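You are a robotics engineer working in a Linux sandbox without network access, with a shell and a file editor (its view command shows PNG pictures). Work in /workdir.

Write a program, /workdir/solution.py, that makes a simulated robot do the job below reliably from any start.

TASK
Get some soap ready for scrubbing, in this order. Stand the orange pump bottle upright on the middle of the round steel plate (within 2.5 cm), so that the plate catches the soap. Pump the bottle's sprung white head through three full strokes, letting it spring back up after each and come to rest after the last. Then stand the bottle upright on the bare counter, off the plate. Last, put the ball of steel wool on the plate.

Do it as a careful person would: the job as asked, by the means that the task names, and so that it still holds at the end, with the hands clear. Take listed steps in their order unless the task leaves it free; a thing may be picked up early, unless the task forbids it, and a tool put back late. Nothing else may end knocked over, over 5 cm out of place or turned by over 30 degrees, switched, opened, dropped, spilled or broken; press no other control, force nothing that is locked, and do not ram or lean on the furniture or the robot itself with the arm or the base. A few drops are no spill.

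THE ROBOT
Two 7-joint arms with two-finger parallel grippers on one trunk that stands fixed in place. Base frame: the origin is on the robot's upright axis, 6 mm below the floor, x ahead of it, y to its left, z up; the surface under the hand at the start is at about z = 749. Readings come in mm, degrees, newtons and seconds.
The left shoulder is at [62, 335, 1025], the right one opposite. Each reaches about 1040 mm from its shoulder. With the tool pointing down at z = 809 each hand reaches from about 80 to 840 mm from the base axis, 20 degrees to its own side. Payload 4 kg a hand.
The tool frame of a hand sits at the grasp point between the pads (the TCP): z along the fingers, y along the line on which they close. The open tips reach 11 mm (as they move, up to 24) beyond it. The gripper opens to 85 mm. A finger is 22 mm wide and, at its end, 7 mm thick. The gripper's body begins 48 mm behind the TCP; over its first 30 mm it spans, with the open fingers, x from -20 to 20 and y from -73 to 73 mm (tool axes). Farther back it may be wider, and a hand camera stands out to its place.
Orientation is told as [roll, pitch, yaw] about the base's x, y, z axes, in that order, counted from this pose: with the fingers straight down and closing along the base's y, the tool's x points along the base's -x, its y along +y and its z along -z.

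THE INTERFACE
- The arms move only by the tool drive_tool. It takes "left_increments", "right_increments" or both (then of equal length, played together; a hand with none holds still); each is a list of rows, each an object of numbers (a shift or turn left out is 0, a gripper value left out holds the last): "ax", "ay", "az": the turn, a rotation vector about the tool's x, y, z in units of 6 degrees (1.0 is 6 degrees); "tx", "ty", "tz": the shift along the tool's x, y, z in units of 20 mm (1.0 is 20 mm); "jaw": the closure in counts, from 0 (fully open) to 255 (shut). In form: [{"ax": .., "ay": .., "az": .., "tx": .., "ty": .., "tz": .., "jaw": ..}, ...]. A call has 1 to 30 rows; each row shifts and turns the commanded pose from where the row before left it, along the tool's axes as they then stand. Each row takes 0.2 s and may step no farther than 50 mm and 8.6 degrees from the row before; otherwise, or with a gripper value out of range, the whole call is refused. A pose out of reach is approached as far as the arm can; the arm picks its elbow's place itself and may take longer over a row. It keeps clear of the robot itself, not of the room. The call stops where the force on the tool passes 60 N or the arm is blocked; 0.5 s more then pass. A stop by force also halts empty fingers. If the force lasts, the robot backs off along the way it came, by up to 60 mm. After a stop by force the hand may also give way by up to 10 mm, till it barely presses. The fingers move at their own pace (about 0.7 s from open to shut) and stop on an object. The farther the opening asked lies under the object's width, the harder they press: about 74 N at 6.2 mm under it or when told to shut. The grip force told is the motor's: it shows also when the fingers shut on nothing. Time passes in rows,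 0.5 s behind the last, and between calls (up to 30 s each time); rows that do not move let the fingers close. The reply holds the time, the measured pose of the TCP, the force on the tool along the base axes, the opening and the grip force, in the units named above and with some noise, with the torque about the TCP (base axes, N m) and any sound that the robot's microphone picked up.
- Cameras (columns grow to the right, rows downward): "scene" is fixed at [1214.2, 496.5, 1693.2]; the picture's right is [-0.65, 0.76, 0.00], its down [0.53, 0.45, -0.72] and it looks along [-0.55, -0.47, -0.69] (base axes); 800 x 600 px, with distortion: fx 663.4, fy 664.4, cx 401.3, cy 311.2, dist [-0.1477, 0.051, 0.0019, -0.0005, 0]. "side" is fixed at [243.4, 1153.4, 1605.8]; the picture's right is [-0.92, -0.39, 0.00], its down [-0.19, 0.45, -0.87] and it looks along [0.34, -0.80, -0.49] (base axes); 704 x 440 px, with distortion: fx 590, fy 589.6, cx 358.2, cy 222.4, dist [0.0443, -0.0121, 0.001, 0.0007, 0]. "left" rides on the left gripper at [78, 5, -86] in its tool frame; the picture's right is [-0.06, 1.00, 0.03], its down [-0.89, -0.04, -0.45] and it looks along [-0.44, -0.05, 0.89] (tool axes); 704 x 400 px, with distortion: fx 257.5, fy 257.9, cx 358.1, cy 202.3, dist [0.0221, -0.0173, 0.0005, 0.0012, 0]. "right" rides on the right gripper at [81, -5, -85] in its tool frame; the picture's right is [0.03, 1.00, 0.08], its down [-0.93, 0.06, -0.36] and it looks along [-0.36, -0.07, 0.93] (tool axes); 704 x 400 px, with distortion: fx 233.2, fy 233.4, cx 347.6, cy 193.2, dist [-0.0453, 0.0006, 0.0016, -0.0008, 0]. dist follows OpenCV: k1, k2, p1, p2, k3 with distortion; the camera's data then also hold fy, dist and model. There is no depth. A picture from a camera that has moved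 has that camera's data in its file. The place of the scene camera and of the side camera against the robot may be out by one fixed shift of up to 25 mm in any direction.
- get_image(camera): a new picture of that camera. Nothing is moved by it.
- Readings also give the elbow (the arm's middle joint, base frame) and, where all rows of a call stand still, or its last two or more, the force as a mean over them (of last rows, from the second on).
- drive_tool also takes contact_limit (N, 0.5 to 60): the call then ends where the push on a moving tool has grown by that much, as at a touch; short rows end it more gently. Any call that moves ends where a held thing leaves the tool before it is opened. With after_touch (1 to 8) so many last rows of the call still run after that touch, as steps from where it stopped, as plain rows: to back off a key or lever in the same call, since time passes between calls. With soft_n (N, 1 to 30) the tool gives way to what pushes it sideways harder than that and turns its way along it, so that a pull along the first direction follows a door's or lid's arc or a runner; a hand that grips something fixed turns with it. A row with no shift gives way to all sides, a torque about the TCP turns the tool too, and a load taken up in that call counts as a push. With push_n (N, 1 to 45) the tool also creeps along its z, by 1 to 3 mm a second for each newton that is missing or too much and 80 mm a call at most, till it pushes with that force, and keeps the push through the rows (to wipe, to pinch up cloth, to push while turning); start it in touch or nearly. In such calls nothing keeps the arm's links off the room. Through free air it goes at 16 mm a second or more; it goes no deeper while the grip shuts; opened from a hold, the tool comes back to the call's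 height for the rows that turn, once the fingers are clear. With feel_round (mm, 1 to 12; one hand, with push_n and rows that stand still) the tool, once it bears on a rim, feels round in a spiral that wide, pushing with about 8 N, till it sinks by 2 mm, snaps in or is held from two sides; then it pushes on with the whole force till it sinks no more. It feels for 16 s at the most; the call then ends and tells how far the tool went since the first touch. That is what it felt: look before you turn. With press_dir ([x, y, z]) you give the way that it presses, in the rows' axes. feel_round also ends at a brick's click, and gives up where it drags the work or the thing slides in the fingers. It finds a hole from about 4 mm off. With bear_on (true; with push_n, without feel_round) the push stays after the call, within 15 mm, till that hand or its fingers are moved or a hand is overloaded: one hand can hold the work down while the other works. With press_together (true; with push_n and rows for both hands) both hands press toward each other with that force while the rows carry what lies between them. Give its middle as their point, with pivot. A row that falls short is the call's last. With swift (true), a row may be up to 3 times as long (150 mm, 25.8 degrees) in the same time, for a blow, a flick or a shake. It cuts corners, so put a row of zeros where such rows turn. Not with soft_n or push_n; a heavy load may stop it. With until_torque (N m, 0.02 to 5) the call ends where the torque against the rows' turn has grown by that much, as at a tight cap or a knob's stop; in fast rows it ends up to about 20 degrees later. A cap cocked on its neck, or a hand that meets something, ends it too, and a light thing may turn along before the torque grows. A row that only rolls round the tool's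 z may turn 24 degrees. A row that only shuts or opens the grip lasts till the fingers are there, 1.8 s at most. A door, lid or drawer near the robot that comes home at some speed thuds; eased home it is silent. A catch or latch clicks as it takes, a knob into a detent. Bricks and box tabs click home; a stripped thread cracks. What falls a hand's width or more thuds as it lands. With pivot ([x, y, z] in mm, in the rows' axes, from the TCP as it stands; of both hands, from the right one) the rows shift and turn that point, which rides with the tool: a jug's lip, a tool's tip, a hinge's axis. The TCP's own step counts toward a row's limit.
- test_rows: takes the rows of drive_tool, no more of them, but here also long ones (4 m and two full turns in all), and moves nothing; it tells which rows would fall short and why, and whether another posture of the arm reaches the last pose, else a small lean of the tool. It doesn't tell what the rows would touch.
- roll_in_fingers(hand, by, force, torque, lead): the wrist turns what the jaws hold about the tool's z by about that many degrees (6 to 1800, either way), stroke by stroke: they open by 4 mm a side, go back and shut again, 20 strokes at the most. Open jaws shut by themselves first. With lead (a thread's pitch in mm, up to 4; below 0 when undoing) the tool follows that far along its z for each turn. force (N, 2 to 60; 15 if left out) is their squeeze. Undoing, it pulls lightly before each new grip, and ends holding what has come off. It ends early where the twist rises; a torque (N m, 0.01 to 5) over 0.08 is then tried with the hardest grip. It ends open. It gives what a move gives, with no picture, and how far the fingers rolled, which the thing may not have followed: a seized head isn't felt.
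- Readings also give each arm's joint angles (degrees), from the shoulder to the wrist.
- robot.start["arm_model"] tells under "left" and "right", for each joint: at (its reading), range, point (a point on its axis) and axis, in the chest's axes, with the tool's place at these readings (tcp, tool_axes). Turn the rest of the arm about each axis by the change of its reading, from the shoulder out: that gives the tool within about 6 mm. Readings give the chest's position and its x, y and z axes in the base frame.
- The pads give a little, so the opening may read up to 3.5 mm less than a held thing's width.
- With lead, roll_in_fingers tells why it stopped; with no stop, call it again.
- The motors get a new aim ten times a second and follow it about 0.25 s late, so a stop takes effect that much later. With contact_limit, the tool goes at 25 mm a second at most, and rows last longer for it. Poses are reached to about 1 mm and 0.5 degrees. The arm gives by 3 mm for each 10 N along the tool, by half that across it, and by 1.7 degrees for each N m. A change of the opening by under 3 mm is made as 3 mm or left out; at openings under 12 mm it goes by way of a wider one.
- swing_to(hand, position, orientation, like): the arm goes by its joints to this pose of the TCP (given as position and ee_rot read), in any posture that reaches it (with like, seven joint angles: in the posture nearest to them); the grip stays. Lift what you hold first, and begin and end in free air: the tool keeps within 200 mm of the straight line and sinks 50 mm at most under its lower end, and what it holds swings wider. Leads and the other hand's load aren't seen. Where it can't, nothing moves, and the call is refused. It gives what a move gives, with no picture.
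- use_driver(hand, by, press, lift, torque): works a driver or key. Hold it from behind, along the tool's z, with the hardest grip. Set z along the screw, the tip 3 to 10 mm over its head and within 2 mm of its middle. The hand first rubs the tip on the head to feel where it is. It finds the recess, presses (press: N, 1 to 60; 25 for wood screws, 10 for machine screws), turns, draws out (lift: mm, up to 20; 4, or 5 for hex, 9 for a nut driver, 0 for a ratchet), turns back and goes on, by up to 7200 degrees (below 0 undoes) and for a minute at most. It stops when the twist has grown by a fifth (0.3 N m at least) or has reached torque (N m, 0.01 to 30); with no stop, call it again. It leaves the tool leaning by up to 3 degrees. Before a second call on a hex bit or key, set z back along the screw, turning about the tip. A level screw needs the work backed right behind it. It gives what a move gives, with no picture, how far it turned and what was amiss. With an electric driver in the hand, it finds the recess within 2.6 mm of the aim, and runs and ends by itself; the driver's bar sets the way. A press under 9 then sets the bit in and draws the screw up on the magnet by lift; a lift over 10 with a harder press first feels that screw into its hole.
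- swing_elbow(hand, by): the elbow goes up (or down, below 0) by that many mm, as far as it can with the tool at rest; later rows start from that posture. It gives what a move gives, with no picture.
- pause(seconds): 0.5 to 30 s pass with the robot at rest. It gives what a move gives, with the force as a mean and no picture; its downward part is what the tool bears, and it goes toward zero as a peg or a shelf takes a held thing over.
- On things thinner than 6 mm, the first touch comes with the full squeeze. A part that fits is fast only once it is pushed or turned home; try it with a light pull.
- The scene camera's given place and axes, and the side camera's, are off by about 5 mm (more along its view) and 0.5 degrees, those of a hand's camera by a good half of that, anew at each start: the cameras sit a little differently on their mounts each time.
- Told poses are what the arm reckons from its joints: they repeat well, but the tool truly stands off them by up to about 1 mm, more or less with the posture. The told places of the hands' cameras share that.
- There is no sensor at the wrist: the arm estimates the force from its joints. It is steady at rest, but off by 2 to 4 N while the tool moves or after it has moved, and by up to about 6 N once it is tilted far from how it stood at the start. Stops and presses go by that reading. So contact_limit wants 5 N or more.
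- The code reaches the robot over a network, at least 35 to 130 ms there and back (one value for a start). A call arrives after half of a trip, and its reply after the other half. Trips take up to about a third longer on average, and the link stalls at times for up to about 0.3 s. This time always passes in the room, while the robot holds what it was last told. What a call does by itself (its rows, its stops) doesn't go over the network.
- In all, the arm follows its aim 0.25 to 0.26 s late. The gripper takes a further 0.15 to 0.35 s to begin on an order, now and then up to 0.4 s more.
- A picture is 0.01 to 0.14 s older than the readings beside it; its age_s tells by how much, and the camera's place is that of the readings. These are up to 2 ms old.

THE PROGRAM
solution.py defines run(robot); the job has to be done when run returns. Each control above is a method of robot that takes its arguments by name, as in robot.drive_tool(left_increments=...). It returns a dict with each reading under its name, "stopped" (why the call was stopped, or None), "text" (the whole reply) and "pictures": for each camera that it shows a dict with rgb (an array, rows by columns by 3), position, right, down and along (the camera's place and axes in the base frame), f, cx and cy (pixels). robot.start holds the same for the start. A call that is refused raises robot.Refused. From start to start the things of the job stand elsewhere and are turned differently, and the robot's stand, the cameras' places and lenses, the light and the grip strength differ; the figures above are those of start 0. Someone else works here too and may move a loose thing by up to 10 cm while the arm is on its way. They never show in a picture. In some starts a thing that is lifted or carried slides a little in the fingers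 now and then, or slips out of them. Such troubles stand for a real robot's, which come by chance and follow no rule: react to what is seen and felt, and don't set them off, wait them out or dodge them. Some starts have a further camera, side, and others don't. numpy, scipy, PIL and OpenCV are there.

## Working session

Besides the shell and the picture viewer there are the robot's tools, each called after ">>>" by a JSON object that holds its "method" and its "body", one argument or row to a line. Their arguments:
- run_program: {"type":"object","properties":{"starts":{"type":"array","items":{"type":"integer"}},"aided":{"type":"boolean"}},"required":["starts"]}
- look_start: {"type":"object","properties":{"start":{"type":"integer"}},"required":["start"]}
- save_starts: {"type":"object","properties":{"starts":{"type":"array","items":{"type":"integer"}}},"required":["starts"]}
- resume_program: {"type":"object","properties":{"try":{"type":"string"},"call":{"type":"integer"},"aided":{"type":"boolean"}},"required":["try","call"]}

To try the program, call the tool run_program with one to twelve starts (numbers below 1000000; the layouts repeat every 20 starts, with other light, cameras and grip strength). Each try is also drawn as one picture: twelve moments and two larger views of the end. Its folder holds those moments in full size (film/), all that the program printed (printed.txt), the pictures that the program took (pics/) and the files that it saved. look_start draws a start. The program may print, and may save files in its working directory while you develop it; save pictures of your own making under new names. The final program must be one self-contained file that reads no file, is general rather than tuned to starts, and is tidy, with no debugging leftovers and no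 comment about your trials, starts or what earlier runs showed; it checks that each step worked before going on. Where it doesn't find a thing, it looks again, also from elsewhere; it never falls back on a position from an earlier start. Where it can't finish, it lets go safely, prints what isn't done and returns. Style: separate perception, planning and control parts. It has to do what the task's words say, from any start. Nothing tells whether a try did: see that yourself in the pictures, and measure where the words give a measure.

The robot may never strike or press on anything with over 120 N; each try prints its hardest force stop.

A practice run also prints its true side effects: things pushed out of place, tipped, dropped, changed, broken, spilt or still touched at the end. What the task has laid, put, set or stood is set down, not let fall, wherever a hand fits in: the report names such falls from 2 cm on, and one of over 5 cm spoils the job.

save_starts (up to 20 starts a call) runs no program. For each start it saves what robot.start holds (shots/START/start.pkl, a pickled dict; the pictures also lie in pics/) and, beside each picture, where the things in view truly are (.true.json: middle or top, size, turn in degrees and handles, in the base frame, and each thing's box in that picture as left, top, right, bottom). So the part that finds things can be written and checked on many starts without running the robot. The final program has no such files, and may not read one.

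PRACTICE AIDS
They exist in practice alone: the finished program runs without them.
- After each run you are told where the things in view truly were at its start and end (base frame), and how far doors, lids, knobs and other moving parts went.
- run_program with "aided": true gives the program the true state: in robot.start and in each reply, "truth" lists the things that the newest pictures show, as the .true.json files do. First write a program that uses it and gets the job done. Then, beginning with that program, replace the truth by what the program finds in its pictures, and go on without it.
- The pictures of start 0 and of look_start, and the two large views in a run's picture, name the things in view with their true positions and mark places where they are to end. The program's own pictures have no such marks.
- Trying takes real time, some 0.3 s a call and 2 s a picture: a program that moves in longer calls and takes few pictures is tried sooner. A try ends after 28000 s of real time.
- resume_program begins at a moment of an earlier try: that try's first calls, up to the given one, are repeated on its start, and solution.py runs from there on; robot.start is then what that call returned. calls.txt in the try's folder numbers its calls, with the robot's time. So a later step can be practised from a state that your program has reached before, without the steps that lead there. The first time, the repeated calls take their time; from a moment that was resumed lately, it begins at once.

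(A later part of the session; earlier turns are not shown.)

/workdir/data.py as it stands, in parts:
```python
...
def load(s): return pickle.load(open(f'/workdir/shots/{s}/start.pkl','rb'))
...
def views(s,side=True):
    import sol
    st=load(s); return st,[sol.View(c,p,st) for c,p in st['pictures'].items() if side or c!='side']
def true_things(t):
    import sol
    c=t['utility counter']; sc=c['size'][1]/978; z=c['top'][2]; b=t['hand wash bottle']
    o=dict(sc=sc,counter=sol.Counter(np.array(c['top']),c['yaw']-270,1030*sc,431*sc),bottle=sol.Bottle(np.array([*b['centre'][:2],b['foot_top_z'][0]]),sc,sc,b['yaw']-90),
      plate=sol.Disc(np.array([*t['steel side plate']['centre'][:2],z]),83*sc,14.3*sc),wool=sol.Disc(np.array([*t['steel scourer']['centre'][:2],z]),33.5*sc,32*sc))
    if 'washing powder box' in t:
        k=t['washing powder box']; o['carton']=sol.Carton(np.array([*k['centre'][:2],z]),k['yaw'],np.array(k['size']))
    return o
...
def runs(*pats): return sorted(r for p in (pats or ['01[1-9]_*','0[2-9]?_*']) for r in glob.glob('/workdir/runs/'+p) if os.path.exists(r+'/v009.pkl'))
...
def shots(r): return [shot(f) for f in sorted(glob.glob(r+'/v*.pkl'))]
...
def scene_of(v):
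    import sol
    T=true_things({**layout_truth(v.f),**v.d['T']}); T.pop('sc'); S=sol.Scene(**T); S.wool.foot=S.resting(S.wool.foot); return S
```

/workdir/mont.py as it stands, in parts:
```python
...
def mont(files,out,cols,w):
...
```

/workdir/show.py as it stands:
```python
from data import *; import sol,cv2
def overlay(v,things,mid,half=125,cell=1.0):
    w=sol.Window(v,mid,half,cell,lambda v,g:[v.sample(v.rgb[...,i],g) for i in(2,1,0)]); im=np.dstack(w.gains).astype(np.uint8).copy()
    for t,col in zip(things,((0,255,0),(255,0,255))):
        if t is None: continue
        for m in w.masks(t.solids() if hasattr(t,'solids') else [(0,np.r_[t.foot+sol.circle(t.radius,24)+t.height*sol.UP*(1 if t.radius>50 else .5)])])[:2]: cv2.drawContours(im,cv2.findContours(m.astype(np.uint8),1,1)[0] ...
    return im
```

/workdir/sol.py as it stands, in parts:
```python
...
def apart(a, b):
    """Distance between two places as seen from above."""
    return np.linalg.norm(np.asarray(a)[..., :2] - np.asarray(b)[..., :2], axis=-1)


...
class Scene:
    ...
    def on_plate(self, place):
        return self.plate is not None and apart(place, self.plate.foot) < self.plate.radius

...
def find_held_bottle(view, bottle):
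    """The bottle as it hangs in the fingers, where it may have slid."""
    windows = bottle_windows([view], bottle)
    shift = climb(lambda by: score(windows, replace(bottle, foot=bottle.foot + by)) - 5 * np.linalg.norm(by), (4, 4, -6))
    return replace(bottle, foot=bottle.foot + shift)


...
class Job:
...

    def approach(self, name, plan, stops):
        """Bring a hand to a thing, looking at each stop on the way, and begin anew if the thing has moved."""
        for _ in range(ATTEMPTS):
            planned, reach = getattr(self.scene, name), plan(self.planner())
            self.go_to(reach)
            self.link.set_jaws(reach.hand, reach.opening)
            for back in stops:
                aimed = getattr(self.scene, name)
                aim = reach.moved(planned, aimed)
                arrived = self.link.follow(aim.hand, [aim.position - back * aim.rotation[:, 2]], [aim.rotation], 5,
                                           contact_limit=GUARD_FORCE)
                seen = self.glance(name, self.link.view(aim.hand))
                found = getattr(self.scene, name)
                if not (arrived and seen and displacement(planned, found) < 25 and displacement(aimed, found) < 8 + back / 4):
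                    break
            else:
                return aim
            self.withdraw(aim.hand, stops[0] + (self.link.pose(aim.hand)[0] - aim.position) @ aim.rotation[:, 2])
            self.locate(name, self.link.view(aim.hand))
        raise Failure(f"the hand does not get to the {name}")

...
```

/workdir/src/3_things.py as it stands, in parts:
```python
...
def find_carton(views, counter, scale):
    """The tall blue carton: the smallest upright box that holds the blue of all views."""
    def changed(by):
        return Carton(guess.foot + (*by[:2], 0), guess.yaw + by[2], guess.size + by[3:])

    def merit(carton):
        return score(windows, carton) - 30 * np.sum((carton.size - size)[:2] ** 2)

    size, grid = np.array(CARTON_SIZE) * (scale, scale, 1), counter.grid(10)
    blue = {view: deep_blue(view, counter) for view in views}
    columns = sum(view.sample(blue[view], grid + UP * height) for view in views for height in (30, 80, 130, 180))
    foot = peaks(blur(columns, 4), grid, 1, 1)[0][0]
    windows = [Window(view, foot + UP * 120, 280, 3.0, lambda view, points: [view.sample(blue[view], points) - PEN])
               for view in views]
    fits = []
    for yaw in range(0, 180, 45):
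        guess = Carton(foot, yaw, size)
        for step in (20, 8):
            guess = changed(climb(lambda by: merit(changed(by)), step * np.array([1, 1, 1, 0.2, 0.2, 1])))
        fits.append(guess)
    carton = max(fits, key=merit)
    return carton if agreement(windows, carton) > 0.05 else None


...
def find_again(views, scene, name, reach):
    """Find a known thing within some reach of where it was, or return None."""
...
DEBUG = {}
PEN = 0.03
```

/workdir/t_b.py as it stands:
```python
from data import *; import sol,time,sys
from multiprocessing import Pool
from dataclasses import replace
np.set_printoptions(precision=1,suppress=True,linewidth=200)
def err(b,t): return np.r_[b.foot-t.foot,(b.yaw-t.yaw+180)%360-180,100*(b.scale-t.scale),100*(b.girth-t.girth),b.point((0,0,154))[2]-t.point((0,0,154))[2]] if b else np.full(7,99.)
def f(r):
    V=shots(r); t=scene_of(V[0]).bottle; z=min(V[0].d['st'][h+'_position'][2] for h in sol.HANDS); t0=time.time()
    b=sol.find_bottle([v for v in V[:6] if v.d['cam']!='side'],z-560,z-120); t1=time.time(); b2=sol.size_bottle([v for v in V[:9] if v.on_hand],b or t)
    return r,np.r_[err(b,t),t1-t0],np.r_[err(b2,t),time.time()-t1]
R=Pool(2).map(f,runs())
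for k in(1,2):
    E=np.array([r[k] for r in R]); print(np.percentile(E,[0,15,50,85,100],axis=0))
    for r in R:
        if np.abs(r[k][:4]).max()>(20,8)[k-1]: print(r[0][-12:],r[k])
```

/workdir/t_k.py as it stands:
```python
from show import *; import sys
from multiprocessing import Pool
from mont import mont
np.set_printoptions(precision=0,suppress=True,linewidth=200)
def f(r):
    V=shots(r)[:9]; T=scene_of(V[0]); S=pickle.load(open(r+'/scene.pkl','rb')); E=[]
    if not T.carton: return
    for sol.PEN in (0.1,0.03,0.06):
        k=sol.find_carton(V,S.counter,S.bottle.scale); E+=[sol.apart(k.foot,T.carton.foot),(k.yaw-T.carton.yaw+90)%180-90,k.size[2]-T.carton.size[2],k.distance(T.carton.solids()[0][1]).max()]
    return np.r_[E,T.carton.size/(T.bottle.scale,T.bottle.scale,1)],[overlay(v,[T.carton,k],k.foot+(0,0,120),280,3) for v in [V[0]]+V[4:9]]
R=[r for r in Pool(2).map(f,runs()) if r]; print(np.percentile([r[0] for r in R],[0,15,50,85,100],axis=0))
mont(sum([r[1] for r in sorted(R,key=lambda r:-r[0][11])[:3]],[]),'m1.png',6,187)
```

View /workdir/m1.png

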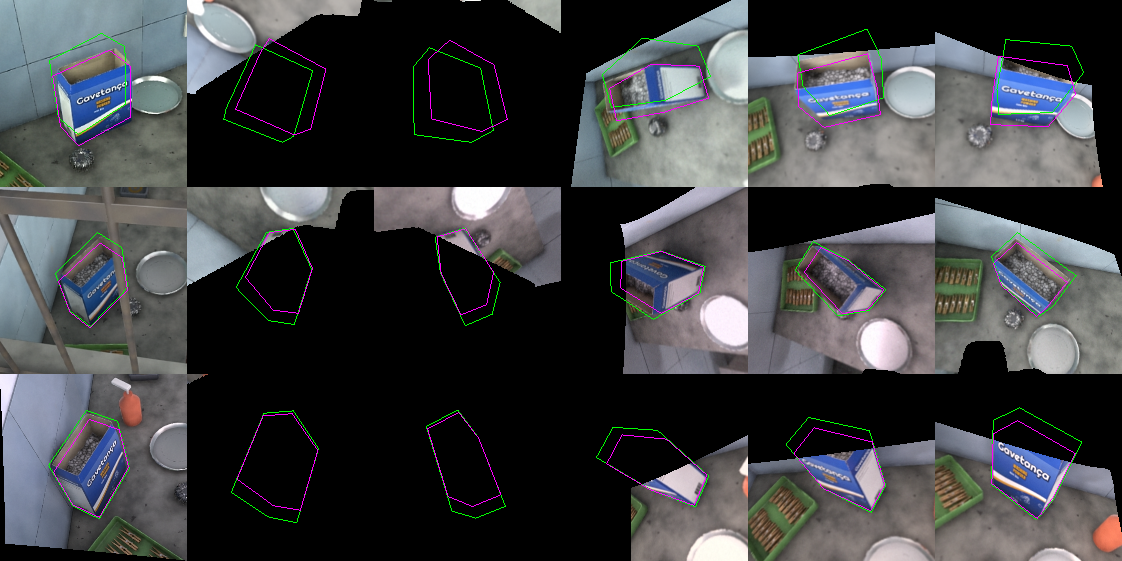

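```bash
cd /workdir && python - <<'E'
p='src/3_things.py'; s=open(p).read()
s=s.replace("\nPEN = 0.03","").replace("- PEN]","- 0.03]").replace("    return carton if agreement","    return replace(carton, size=carton.size + (6, 6, 25)) if agreement").replace("holds the blue of all views.","holds the blue of all views, with a margin.")
open(p,'w').write(s)
from data import *
last=None
for v in shots('runs/012_start1'):
    k=v.d['T'].get('washing powder box'); k=k and (k['centre'],k['yaw'])
    if k!=last: print(v.f[-8:],v.d['tag'],k); last=k
E
./build.sh; cat > t_near.py <<'E'
from show import *; import sys,time
from dataclasses import replace
from multiprocessing import Pool
from mont import mont
np.set_printoptions(precision=1,suppress=True,linewidth=200)
def f(r):
    V=shots(r); R=[]; rng=np.random.default_rng(1)
    if r.endswith('013_start7'): V=V[:22]
    S=pickle.load(open(r+'/scene.pkl','rb'))
    for i,v in enumerate(V):
        tg=v.d['tag']
        if i<9 or tg[0]=='survey': continue
        T=scene_of(v); n=lambda:np.r_[rng.normal(0,3,2),0]; S.counter.middle[2]=T.counter.middle[2]
        S.bottle=replace(S.bottle,foot=T.bottle.foot+n(),yaw=T.bottle.yaw+rng.normal(0,3)); S.plate=replace(S.plate,foot=T.plate.foot+n()); S.wool=replace(S.wool,foot=T.wool.foot+n())
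        name='wool' if 'wool' in tg[0] else 'bottle'; on='P' if S.on_plate(getattr(T,name).foot) else 'C'
        for nm in ([name] if 'approach' in tg else ['plate',name]):
            t0=time.time(); t=getattr(T,nm)
            if 'carry' in tg and nm=='wool': continue
            held='carry' in tg and nm=='bottle'
            b=sol.find_held_bottle(v,S.bottle) if held else sol.find_again([v],S,nm,150); q=np.r_[sol.DEBUG.get(nm,0),0][:2]
            key=nm+('-held' if 'carry' in tg else '-pump' if tg[0]=='pump' else '-'+on)
            e=[sol.apart(b.foot,t.foot),(b.foot-t.foot)[2] if held else abs((b.yaw-t.yaw+180)%360-180)] if b else [99,99]
            R.append((key,np.r_[e,100*q,time.time()-t0],v.f[14:],overlay(v,[t,b],t.foot+(0,0,85 if nm=='bottle' else 10))))
    return R
R=sum(Pool(2).map(f,runs(*sys.argv[1:])),[])
for k in sorted({r[0] for r in R}):
    E=np.array([r[1] for r in R if r[0]==k]); print(k,len(E),'xy',np.percentile(E[:,0],[50,90,100]),'yaw/z',np.percentile(E[:,1],[0,50,90,100]),'q',np.percentile(E[:,2],[0,10,50]),'q2 %.0f t %.1f'%(E[:,3].max(),E[:,4].mean()))
W=sorted(R,key=lambda r:-max(r[1][0],abs(r[1][1])*.6))[:12]; print([(w[0],w[2][:-4],*w[1][:3].round().tolist()) for w in W]); mont([w[3] for w in W],'m1.png',6,200)
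E
export OMP_NUM_THREADS=1; python t_s.py | cut -c1-130 | tail -8; python t_near.py 2>&1 | tail -12
```

```text
v010.pkl ['stand_bottle_on_plate', 'move', 'take', 'approach'] ([906.0, -141.0, 882.0], -136.0)
v028.pkl ['lay_wool_on_plate', 'move', 'carry'] ([921.0, -179.0, 882.0], -123.0)
l r f b|l r f b|B s|P r e e2|W e e2|K yaw h|t
[[-36.  -9. -15. -18. -23.  -6. -12.  -1.   0. -32.   0.  -0.  30.  17.   1.  47.  19.   1.  -4.  -6.   4.]
 [-14.  -4.  -6.  -6. -17.  -5.  -2.   1.   1. -25.   1.   1.  43.  18.   2.  54.  21.   3.  -1.   3.   4.]
 [  3.   1.   1.   4. -11.  -0.   1.   3.   3.  -9.   3.   2.  56.  21.   4.  62.  24.   5.   1.   8.   4.]
 [ 23.   5.   8.  11.  -3.   3.   6.   7.   4.   2.   5.   2.  68.  25.   6.  66.  28.   8.   4.  15.   5.]
 [273.   6.  67.  18.   0.   5.   8.  13.   7.  15.   9.   3.  74.  28.   8.  72.  31.  56.   7.  16.   5.]]
2_start1 [ 2. -2.  3. -5. -9.  1.  1.  3.  1. -4.  4.  2. 67. 19.  3. 58. 24. 56. -4.  3.  5.]
2_start9 [273.  -4.  67. -18.  -2.  -4.   5.   0.   5. -32.   3.  -0.  40.  17.   4.  59.  31.   3.   3.   6.   5.]
bottle-C 83 xy [ 2.5 99.  99. ] yaw/z [ 0.   0.7 99.  99. ] q [ 3.9 37.2 75.3] q2 0 t 0.2
bottle-P 68 xy [ 3.9 99.  99. ] yaw/z [ 0.   0.7 99.  99. ] q [-2.1 31.5 64.3] q2 0 t 0.2
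bottle-held 33 xy [ 3.7  7.6 23.1] yaw/z [-19.9  -1.8   3.4   5.5] q [-2.1 20.  69.7] q2 0 t 0.0
bottle-pump 85 xy [ 4.4 75.3 99. ] yaw/z [  0.1   2.7  99.  168.1] q [22.7 40.1 68.8] q2 0 t 0.2
plate-C 18 xy [ 3.   6.2 99. ] yaw/z [ 0.  0.  0. 99.] q [ 5.1 39.2 54.1] q2 25 t 0.0
plate-P 31 xy [ 3.  12.9 99. ] yaw/z [ 0.  0.  0. 99.] q [23.  26.2 44.5] q2 29 t 0.0
plate-held 47 xy [  2.8  13.8 268.8] yaw/z [ 0.  0.  0. 99.] q [22.1 31.8 44.9] q2 31 t 0.0
plate-pump 51 xy [3.3 4.7 5.7] yaw/z [0. 0. 0. 0.] q [29.1 33.4 45.4] q2 29 t 0.0
wool-C 42 xy [ 3.2  9.6 31. ] yaw/z [0. 0. 0. 0.] q [33.1 47.5 64.5] q2 32 t 0.0
wool-P 14 xy [ 4.1 13.4 22.1] yaw/z [0. 0. 0. 0.] q [33.9 39.4 57.4] q2 25 t 0.0
[('plate-held', '012_start9/v017', 269.0, 0.0, 26.0), ('plate-held', '012_start9/v032', 266.0, 0.0, 34.0), ('plate-held', '013_start5/v028', 151.0, 0.0, 25.0), ('bottle-pump', '013_start16/v018', 33.0, 168.0, 59.0), ('bottle-C', '011_start14/v011', 99.0, 99.0, 36.0), ('bottle-C', '011_start14/v012', 99.0, 99.0, 14.0), ('bottle-pump', '011_start14/v016', 99.0, 99.0, 37.0), ('bottle-pump', '011_start14/v017', 99.0, 99.0, 38.0), ('bottle-pump', '011_start14/v018', 99.0, 99.0, 38.0), ('bottle-pump', '011_start14/v019', 99.0, 99.0, 37.0), ('bottle-P', '011_start14/v021', 99.0, 99.0, 37.0), ('bottle-P', '011_start14/v022', 99.0, 99.0, 19.0)]
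```

View /workdir/m1.png

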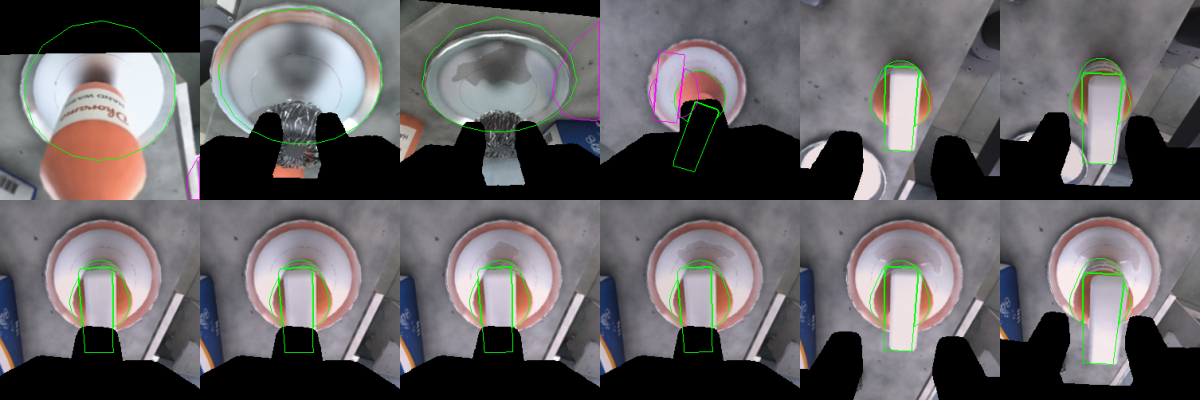

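```bash
cd /workdir && cat build.sh && wc -l src/*.py
```

```text
#!/bin/bash
cd /workdir; cat src/[0-9]*.py > sol.py
if [ "$1" = dev ]; then cat sol.py src/debug.py > solution.py; elif [ "$1" = final ]; then cp sol.py solution.py; fi
  273 src/0_head.py
  151 src/1_view.py
   91 src/2_bottle.py
  221 src/3_things.py
   90 src/5_arm.py
  255 src/6_plan.py
   71 src/7_link.py
  246 src/8_job.py
   74 src/debug.py
 1472 total
```

```bash
cd /workdir && cat src/0_head.py src/1_view.py
```

```text
"""Pump soap onto a steel plate, put the bottle aside and lay the steel wool on the plate.

Perception turns pictures into a Scene, planning turns a Scene into collision-free arm motions,
and control carries them out and checks each step. Lengths are in mm, in the base frame.
The shapes below are nominal: each is multiplied by a scale that is measured in the pictures.
"""
import itertools
from contextlib import suppress
from dataclasses import dataclass, replace
from functools import cached_property

import cv2
import numpy as np
from scipy import ndimage
from scipy.optimize import minimize
from scipy.sparse.csgraph import dijkstra
from scipy.spatial.transform import Rotation

HANDS = ("left", "right")
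AHEAD, ACROSS, UP = np.eye(3)
TOOL_DOWN = np.diag([-1.0, 1.0, -1.0])
OPEN = 85.0

BOTTLE_HEIGHTS = (0.0, 5.0, 87.0, 109.0, 120.0)
BOTTLE_RADII = (29.0, 31.7, 31.7, 13.5, 13.5)
HEAD_BACK, HEAD_FRONT, HEAD_WIDTH = -9.5, 50.5, 20.5
HEAD_BOTTOM, HEAD_TOP, STROKE = 144.0, 154.0, 15.0
PLATE_RADIUS, PLATE_RIM, PLATE_FLOOR = 83.0, 14.3, 4.0
WOOL_RADIUS, WOOL_HEIGHT = 33.5, 32.0
CARTON_SIZE = (175.0, 90.0, 220.0)
COUNTER_SIZE = (1030.0, 431.0)
CLUTTER_HEIGHT, UNSEEN_HEIGHT = 48.0, 280.0

STROKES, ATTEMPTS = 3, 5
STANDOFF, CARRY_HEIGHT, WOOL_SQUEEZE = 95.0, 40.0, 0.68
PRESS_STANDOFF, PRESS_GAP, PRESS_STEP = 65.0, 12.0, 2.5
TOUCH_FORCE, GUARD_FORCE, PRESS_FORCE = 6.0, 10.0, 50.0


class Failure(Exception):
    """A step could not be done."""


def unit(vector):
    return vector / np.linalg.norm(vector, axis=-1, keepdims=True)


def turn(axis, degrees):
    return Rotation.from_rotvec(np.multiply.outer(np.radians(degrees), axis)).as_matrix()


def bearing(vector):
    return np.degrees(np.arctan2(vector[1], vector[0]))


def apart(a, b):
    """Distance between two places as seen from above."""
    return np.linalg.norm(np.asarray(a)[..., :2] - np.asarray(b)[..., :2], axis=-1)


def tip_reach(width):
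    """How far the finger tips stand beyond the TCP at an opening."""
    return np.sqrt(57.0 ** 2 - (width / 2 - 5.5) ** 2) - 33.0


def from_segment(points, start, end):
    """Distance of points from a line segment as seen from above."""
    along = (end - start) * (1, 1, 0)
    share = np.clip((points - start) @ along / (along @ along + 1e-9), 0, 1)
    return apart(points, start + share[..., None] * along)


def circle(radius, count):
    angles = np.linspace(0, 2 * np.pi, count, endpoint=False)
    return radius * np.c_[np.cos(angles), np.sin(angles), np.zeros(count)]


def plane_grid(middle, half_x, half_y, cell, yaw=0.0):
    """A level grid of points round a middle; columns run along the yaw's direction."""
    x, y = np.meshgrid(*(cell * np.arange(-(half // cell), half // cell + 1) for half in (half_x, half_y)))
    return middle + np.stack([x, y, np.zeros_like(x)], axis=-1) @ turn(UP, yaw).T


def outside(*excess):
    """Signed distance from a convex shape, given how far points lie beyond each pair of its faces."""
    excess = np.stack(np.broadcast_arrays(*excess))
    return np.linalg.norm(np.maximum(excess, 0), axis=0) + np.minimum(excess.max(axis=0), 0)


def box_corners(low, high):
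    return np.array(list(itertools.product(*zip(low, high))))


def box_distance(points, low, high):
    return outside(*np.moveaxis(np.maximum(np.asarray(low) - points, points - np.asarray(high)), -1, 0))


# ---------------------------------------------------------------------------------------------
# The things
# ---------------------------------------------------------------------------------------------

BOTTLE_RINGS = np.array([circle(radius, 24) + UP * height for height, radius in zip(BOTTLE_HEIGHTS, BOTTLE_RADII)])
HEAD_BOX = (HEAD_BACK, -HEAD_WIDTH / 2, HEAD_BOTTOM), (HEAD_FRONT, HEAD_WIDTH / 2, HEAD_TOP)


@dataclass
class Bottle:
    """The pump bottle. Its yaw is the nozzle's direction and its lean a rotation vector, both in degrees."""
    foot: np.ndarray
    scale: float
    girth: float
    yaw: float = 0.0
    lean: tuple = (0.0, 0.0, 0.0)

    @property
    def radius(self):
        return max(BOTTLE_RADII) * self.girth

    @property
    def axes(self):
        return Rotation.from_rotvec(self.lean, degrees=True).as_matrix() @ turn(UP, self.yaw)

    def point(self, local):
        """Base coordinates of nominal ones: toward the nozzle, across it and up."""
        return self.foot + self.scale * np.asarray(local, float) @ self.axes.T

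    def solids(self):
        """Convex pieces, each with the number of its colour: the orange body, then the white head."""
        rings = self.point(BOTTLE_RINGS * (self.girth, self.girth, self.scale) / self.scale)
        return [(0, np.vstack(rings[:-1])), (0, np.vstack(rings[-2:])), (1, self.point(box_corners(*HEAD_BOX)))]

    def extremes(self):
        rim = circle(self.radius / self.scale, 8)
        return self.point(np.r_[rim, rim + UP * BOTTLE_HEIGHTS[2], [(HEAD_FRONT, 0, HEAD_TOP)]])

    def distance(self, points):
        local = (points - self.foot) @ self.axes / self.scale
        height = local[..., 2]
        radius = self.girth / self.scale * np.interp(height, BOTTLE_HEIGHTS, BOTTLE_RADII)
        body = outside(apart(local, (0, 0)) - radius, np.maximum(-height, height - BOTTLE_HEIGHTS[-1]))
        return self.scale * np.minimum(body, box_distance(local, *HEAD_BOX))


@dataclass
class Disc:
    """A round thing that lies flat: the plate or the steel wool."""
    foot: np.ndarray
    radius: float
    height: float
    yaw: float = 0.0

    def solids(self):
        return [(0, np.vstack([self.foot + circle(self.radius, 16) + UP * height for height in (0, self.height)]))]

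    def extremes(self):
        return self.foot + circle(self.radius, 8)

    def distance(self, points):
        height = points[..., 2] - self.foot[2]
        return outside(apart(points, self.foot) - self.radius, np.maximum(-height, height - self.height))


@dataclass
class Carton:
    foot: np.ndarray
    yaw: float
    size: np.ndarray

    def solids(self):
        return [(0, self.foot + box_corners((-0.5, -0.5, 0), (0.5, 0.5, 1)) * self.size @ turn(UP, self.yaw).T)]

    def distance(self, points):
        local = (points - self.foot) @ turn(UP, self.yaw)
        return box_distance(local, self.size * (-0.5, -0.5, 0), self.size * (0.5, 0.5, 1))


@dataclass
class Counter:
    """The counter top. Its own x runs to the right along the wall and its own y toward the wall."""
    middle: np.ndarray
    yaw: float
    length: float
    depth: float

    def to_local(self, points):
        return (points - self.middle) @ turn(UP, self.yaw)

    def to_base(self, local):
        return self.middle + np.asarray(local, float) @ turn(UP, self.yaw).T

    def grid(self, cell, margin=0):
        return plane_grid(self.middle, self.length / 2 + margin, self.depth / 2 + margin, cell, self.yaw)

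    def inset(self, points):
        """How far points lie inside the counter's outline."""
        local = np.abs(self.to_local(points))
        return np.minimum(self.length / 2 - local[..., 0], self.depth / 2 - local[..., 1])

    def distance(self, points):
        return outside(-self.inset(points), points[..., 2] - self.middle[2])

    def room_distance(self, points):
        """Distance from the wall and its sockets, and from the unsurveyed room beside the counter."""
        x, y, z = np.moveaxis(self.to_local(points), -1, 0)
        wall = self.depth / 2 - y
        sockets = outside(wall - 35, 0.28 * self.length - x, z - 0.5 * self.depth)
        beyond_right = outside(0.53 * self.length - x, 0.14 * (0.6 * self.length - x) - y)
        before_left = outside(x + 0.22 * self.length, y + 0.68 * self.depth)
        return np.min([wall, sockets, beyond_right, before_left, x + self.length / 2], axis=0)


@dataclass
class Clutter:
    """Whatever else lies on the counter, as a map of the distance from it."""
    counter: Counter
    cell: float
    gaps: np.ndarray

    def gap(self, points):
        x, y, _ = np.moveaxis(np.rint(self.counter.to_local(points) / self.cell).astype(int), -1, 0)
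        rows, columns = self.gaps.shape
        return self.gaps[np.clip(y + rows // 2, 0, rows - 1), np.clip(x + columns // 2, 0, columns - 1)]

    def distance(self, points):
        return outside(self.gap(points), points[..., 2] - self.counter.middle[2] - CLUTTER_HEIGHT)


@dataclass
class Scene:
    counter: Counter
    bottle: Bottle
    plate: Disc = None
    wool: Disc = None
    carton: Carton = None
    clutter: Clutter = None

    def distance(self, points, without=()):
        """Distance from all that is known, but for the things named."""
        things = [thing for name, thing in vars(self).items() if thing is not None and name not in without]
        distances = [thing.distance(points) for thing in things] + [self.counter.room_distance(points)]
        if self.clutter is None:
            distances.append(self.counter.distance(points - UP * UNSEEN_HEIGHT))
        return np.min(distances, axis=0)

    def on_plate(self, place):
        return self.plate is not None and apart(place, self.plate.foot) < self.plate.radius

    def resting(self, place):
        """Where a thing's foot comes to rest at a place: on the plate's floor or on the counter."""
        return np.r_[place[:2], self.counter.middle[2] + PLATE_FLOOR * self.on_plate(place)]

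    def bottle_centred(self):
        return apart(self.bottle.foot, self.plate.foot) < 15

    def bottle_aside(self):
        foot = self.bottle.foot
        return min(self.distance(foot + 5 * UP, ("bottle", "counter")), self.counter.inset(foot)) > self.bottle.radius

    def wool_on_plate(self):
        return apart(self.wool.foot, self.plate.foot) < 0.8 * self.plate.radius - self.wool.radius


def displacement(before, after):
    """How far a thing has moved, a turn counting by the way that it makes 20 mm from its axis."""
    return max(apart(before.foot, after.foot), 40 * abs(np.sin(np.radians(after.yaw - before.yaw) / 2)))


def carried(thing, position, rotation, new_position, new_rotation):
    """A held thing after the tool has gone from one pose to another."""
    change = new_rotation @ rotation.T
    return replace(thing, foot=new_position + change @ (thing.foot - position), yaw=thing.yaw + bearing(change[:, 0]))


# ---------------------------------------------------------------------------------------------
# Perception
# ---------------------------------------------------------------------------------------------

def tool_pose(readings, hand):
    angles = Rotation.from_euler("xyz", readings[hand + "_ee_rot"], degrees=True)
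    return np.array(readings[hand + "_position"], float), angles.as_matrix() @ TOOL_DOWN


class View:
    """A picture with its camera's geometry and a mask of what its own fingers leave visible."""

    def __init__(self, camera, picture, readings):
        self.on_hand = camera in HANDS
        self.rgb = np.asarray(picture["rgb"], np.uint8)
        self.origin = np.array(picture["position"], float)
        self.axes = Rotation.from_matrix([picture["right"], picture["down"], picture["along"]]).as_matrix()
        self.focal = np.array([picture["f"], picture.get("fy", picture["f"])], float)
        self.centre = np.array([picture["cx"], picture["cy"]], float)
        self.distortion = np.array(picture.get("dist", [0] * 5), float)
        self.visible = np.ones(self.rgb.shape[:2], np.uint8)
        if self.on_hand:
            self._mask_fingers(*tool_pose(readings, camera), readings[camera + "_width"])

    def _mask_fingers(self, position, rotation, width):
        tip, gap = tip_reach(width), width / 2
        parts = ((11, ((gap, tip), (gap + 8, tip), (gap, tip - 45), (gap + 10, tip - 45))),
                 (19, ((gap, tip - 42), (gap + 28, tip - 40), (75, -66), (3, -66))),
                 (22, ((0, -48), (30, -48), (0, -66), (40, -66))))
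        for (half, outline), side in itertools.product(parts, (-1, 1)):
            corners = np.array([(x, side * y, z) for y, z in outline for x in (-half, half)])
            pixels = self.project(position + corners @ rotation.T).astype(np.int32)
            cv2.fillConvexPoly(self.visible, cv2.convexHull(pixels), 0)
        self.visible = cv2.erode(self.visible, round_kernel(11))

    def project(self, points):
        local = (points - self.origin) @ self.axes.T
        flat = np.clip(local[..., :2] / np.maximum(local[..., 2:], 1e-3), -5, 5)
        x, y = flat[..., 0], flat[..., 1]
        k1, k2, p1, p2, k3 = self.distortion
        r2 = np.minimum(x * x + y * y, 1.3 * np.sum((self.centre / self.focal) ** 2))
        radial = 1 + r2 * (k1 + r2 * (k2 + r2 * k3))
        bent = np.stack([x * radial + 2 * p1 * x * y + p2 * (r2 + 2 * x * x),
                         y * radial + 2 * p2 * x * y + p1 * (r2 + 2 * y * y)], axis=-1)
        return bent * self.focal + self.centre

    def rays(self, pixels):
        bent = (np.reshape(pixels, (-1, 1, 2)) - self.centre) / self.focal
        flat = cv2.undistortPointsIter(bent, np.eye(3), self.distortion, None, None, (3, 40, 1e-7))[:, 0]
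        return unit(np.c_[flat, np.ones(len(flat))] @ self.axes)

    def sample(self, image, points):
        """The values of an image of this view at a two-dimensional array of points."""
        pixels = self.project(points).astype(np.float32)
        return cv2.remap(image.astype(np.float32), pixels[..., 0], pixels[..., 1], cv2.INTER_LINEAR)

    def sees(self, points):
        return self.sample(self.visible, points) > 0.99

    def free_of(self, things):
        """A mask of the pixels that none of some things covers."""
        mask = np.ones_like(self.visible)
        for _, points in itertools.chain(*(thing.solids() for thing in things)):
            cv2.fillConvexPoly(mask, cv2.convexHull(self.project(points).astype(np.int32)), 0)
        return cv2.erode(mask, round_kernel(4))

    @cached_property
    def orange(self):
        """How orange each pixel is, from 0 to 1."""
        hue, saturation, value = cv2.split(cv2.cvtColor(blur(self.rgb, 0.7) / 255, cv2.COLOR_RGB2HSV))
        off_hue = np.abs((hue - 11 + 180) % 360 - 180)
        return ramp(off_hue, 23, 15) * ramp(saturation, 0.24, 0.44) * ramp(value, 0.1, 0.2) * self.visible


class Window:
    """A square piece of a view round a place, in which the outlines of solids are scored."""

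    def __init__(self, view, middle, half, cell, evidence):
        along = unit(middle - view.origin)
        right = unit(np.cross(view.axes[1], along))
        self.origin, self.axes = view.origin, np.array([right, np.cross(along, right), along])
        self.zoom, self.centre = np.linalg.norm(middle - view.origin) / cell, int(half // cell)
        grid = middle + plane_grid(0, half, half, cell) @ self.axes
        self.visible = view.sees(grid).astype(np.float32)
        self.gains = [gain * self.visible for gain in evidence(view, grid)]
        self.weight = cell ** 2 * (1.0 if view.on_hand else 0.2)

    def masks(self, solids):
        canvas = np.zeros(self.visible.shape, np.uint8)
        for colour, points in solids:
            local = (points - self.origin) @ self.axes.T
            pixels = local[:, :2] / np.maximum(local[:, 2:], 10) * self.zoom + self.centre
            cv2.fillConvexPoly(canvas, cv2.convexHull((16 * pixels).astype(np.int32)), colour + 1, shift=4)
        return [canvas == colour + 1 for colour in range(len(self.gains))]

    def score(self, solids):
        return self.weight * sum(float(gain[mask].sum()) for gain, mask in zip(self.gains, self.masks(solids)))


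def score(windows, thing):
    solids = thing.solids()
    return sum(window.score(solids) for window in windows)


def agreement(windows, thing):
    """The mean gain over what is visible of a thing's first colour."""
    masks = [(window, window.masks(thing.solids())[0]) for window in windows]
    return (sum(window.weight * window.gains[0][mask].sum() for window, mask in masks)
            / (sum(window.weight * window.visible[mask].sum() for window, mask in masks) + 100))


def climb(merit, steps):
    """The nearby changes, of about the sizes given, that make a merit largest."""
    steps = np.array(steps, float)
    options = {"initial_simplex": np.vstack([np.zeros(len(steps)), np.eye(len(steps))]), "xatol": 0.03, "fatol": np.inf}
    return steps * minimize(lambda change: -merit(change * steps), 0 * steps, method="Nelder-Mead", options=options).x


def ramp(value, none, full):
    return np.clip((value - none) / (full - none), 0, 1)


def round_kernel(radius):
    return cv2.getStructuringElement(cv2.MORPH_ELLIPSE, (2 * int(radius) + 1,) * 2)


def blur(image, sigma):
    return cv2.GaussianBlur(image.astype(np.float32), (0, 0), sigma)


def cell_size(grid):
    return np.linalg.norm(grid[0, 1] - grid[0, 0])


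def patch_middles(mask, count):
    """The middles of the largest connected patches of a mask."""
    closed = cv2.morphologyEx(mask.astype(np.uint8), cv2.MORPH_CLOSE, round_kernel(4))
    _, _, stats, middles = cv2.connectedComponentsWithStats(closed)
    areas = stats[1:, cv2.CC_STAT_AREA]
    return [middles[1 + index] for index in np.argsort(-areas)[:count] if areas[index] > 50]


def peaks(values, grid, count, spacing):
    """The places of the highest values, no two of them close together, each with its value."""
    values, grid, found = np.array(values, float).ravel(), grid.reshape(-1, 3), []
    while len(found) < count and np.isfinite(values.max()):
        found.append((grid[np.argmax(values)], values.max()))
        values[apart(grid, found[-1][0]) < spacing] = -np.inf
    return found
```

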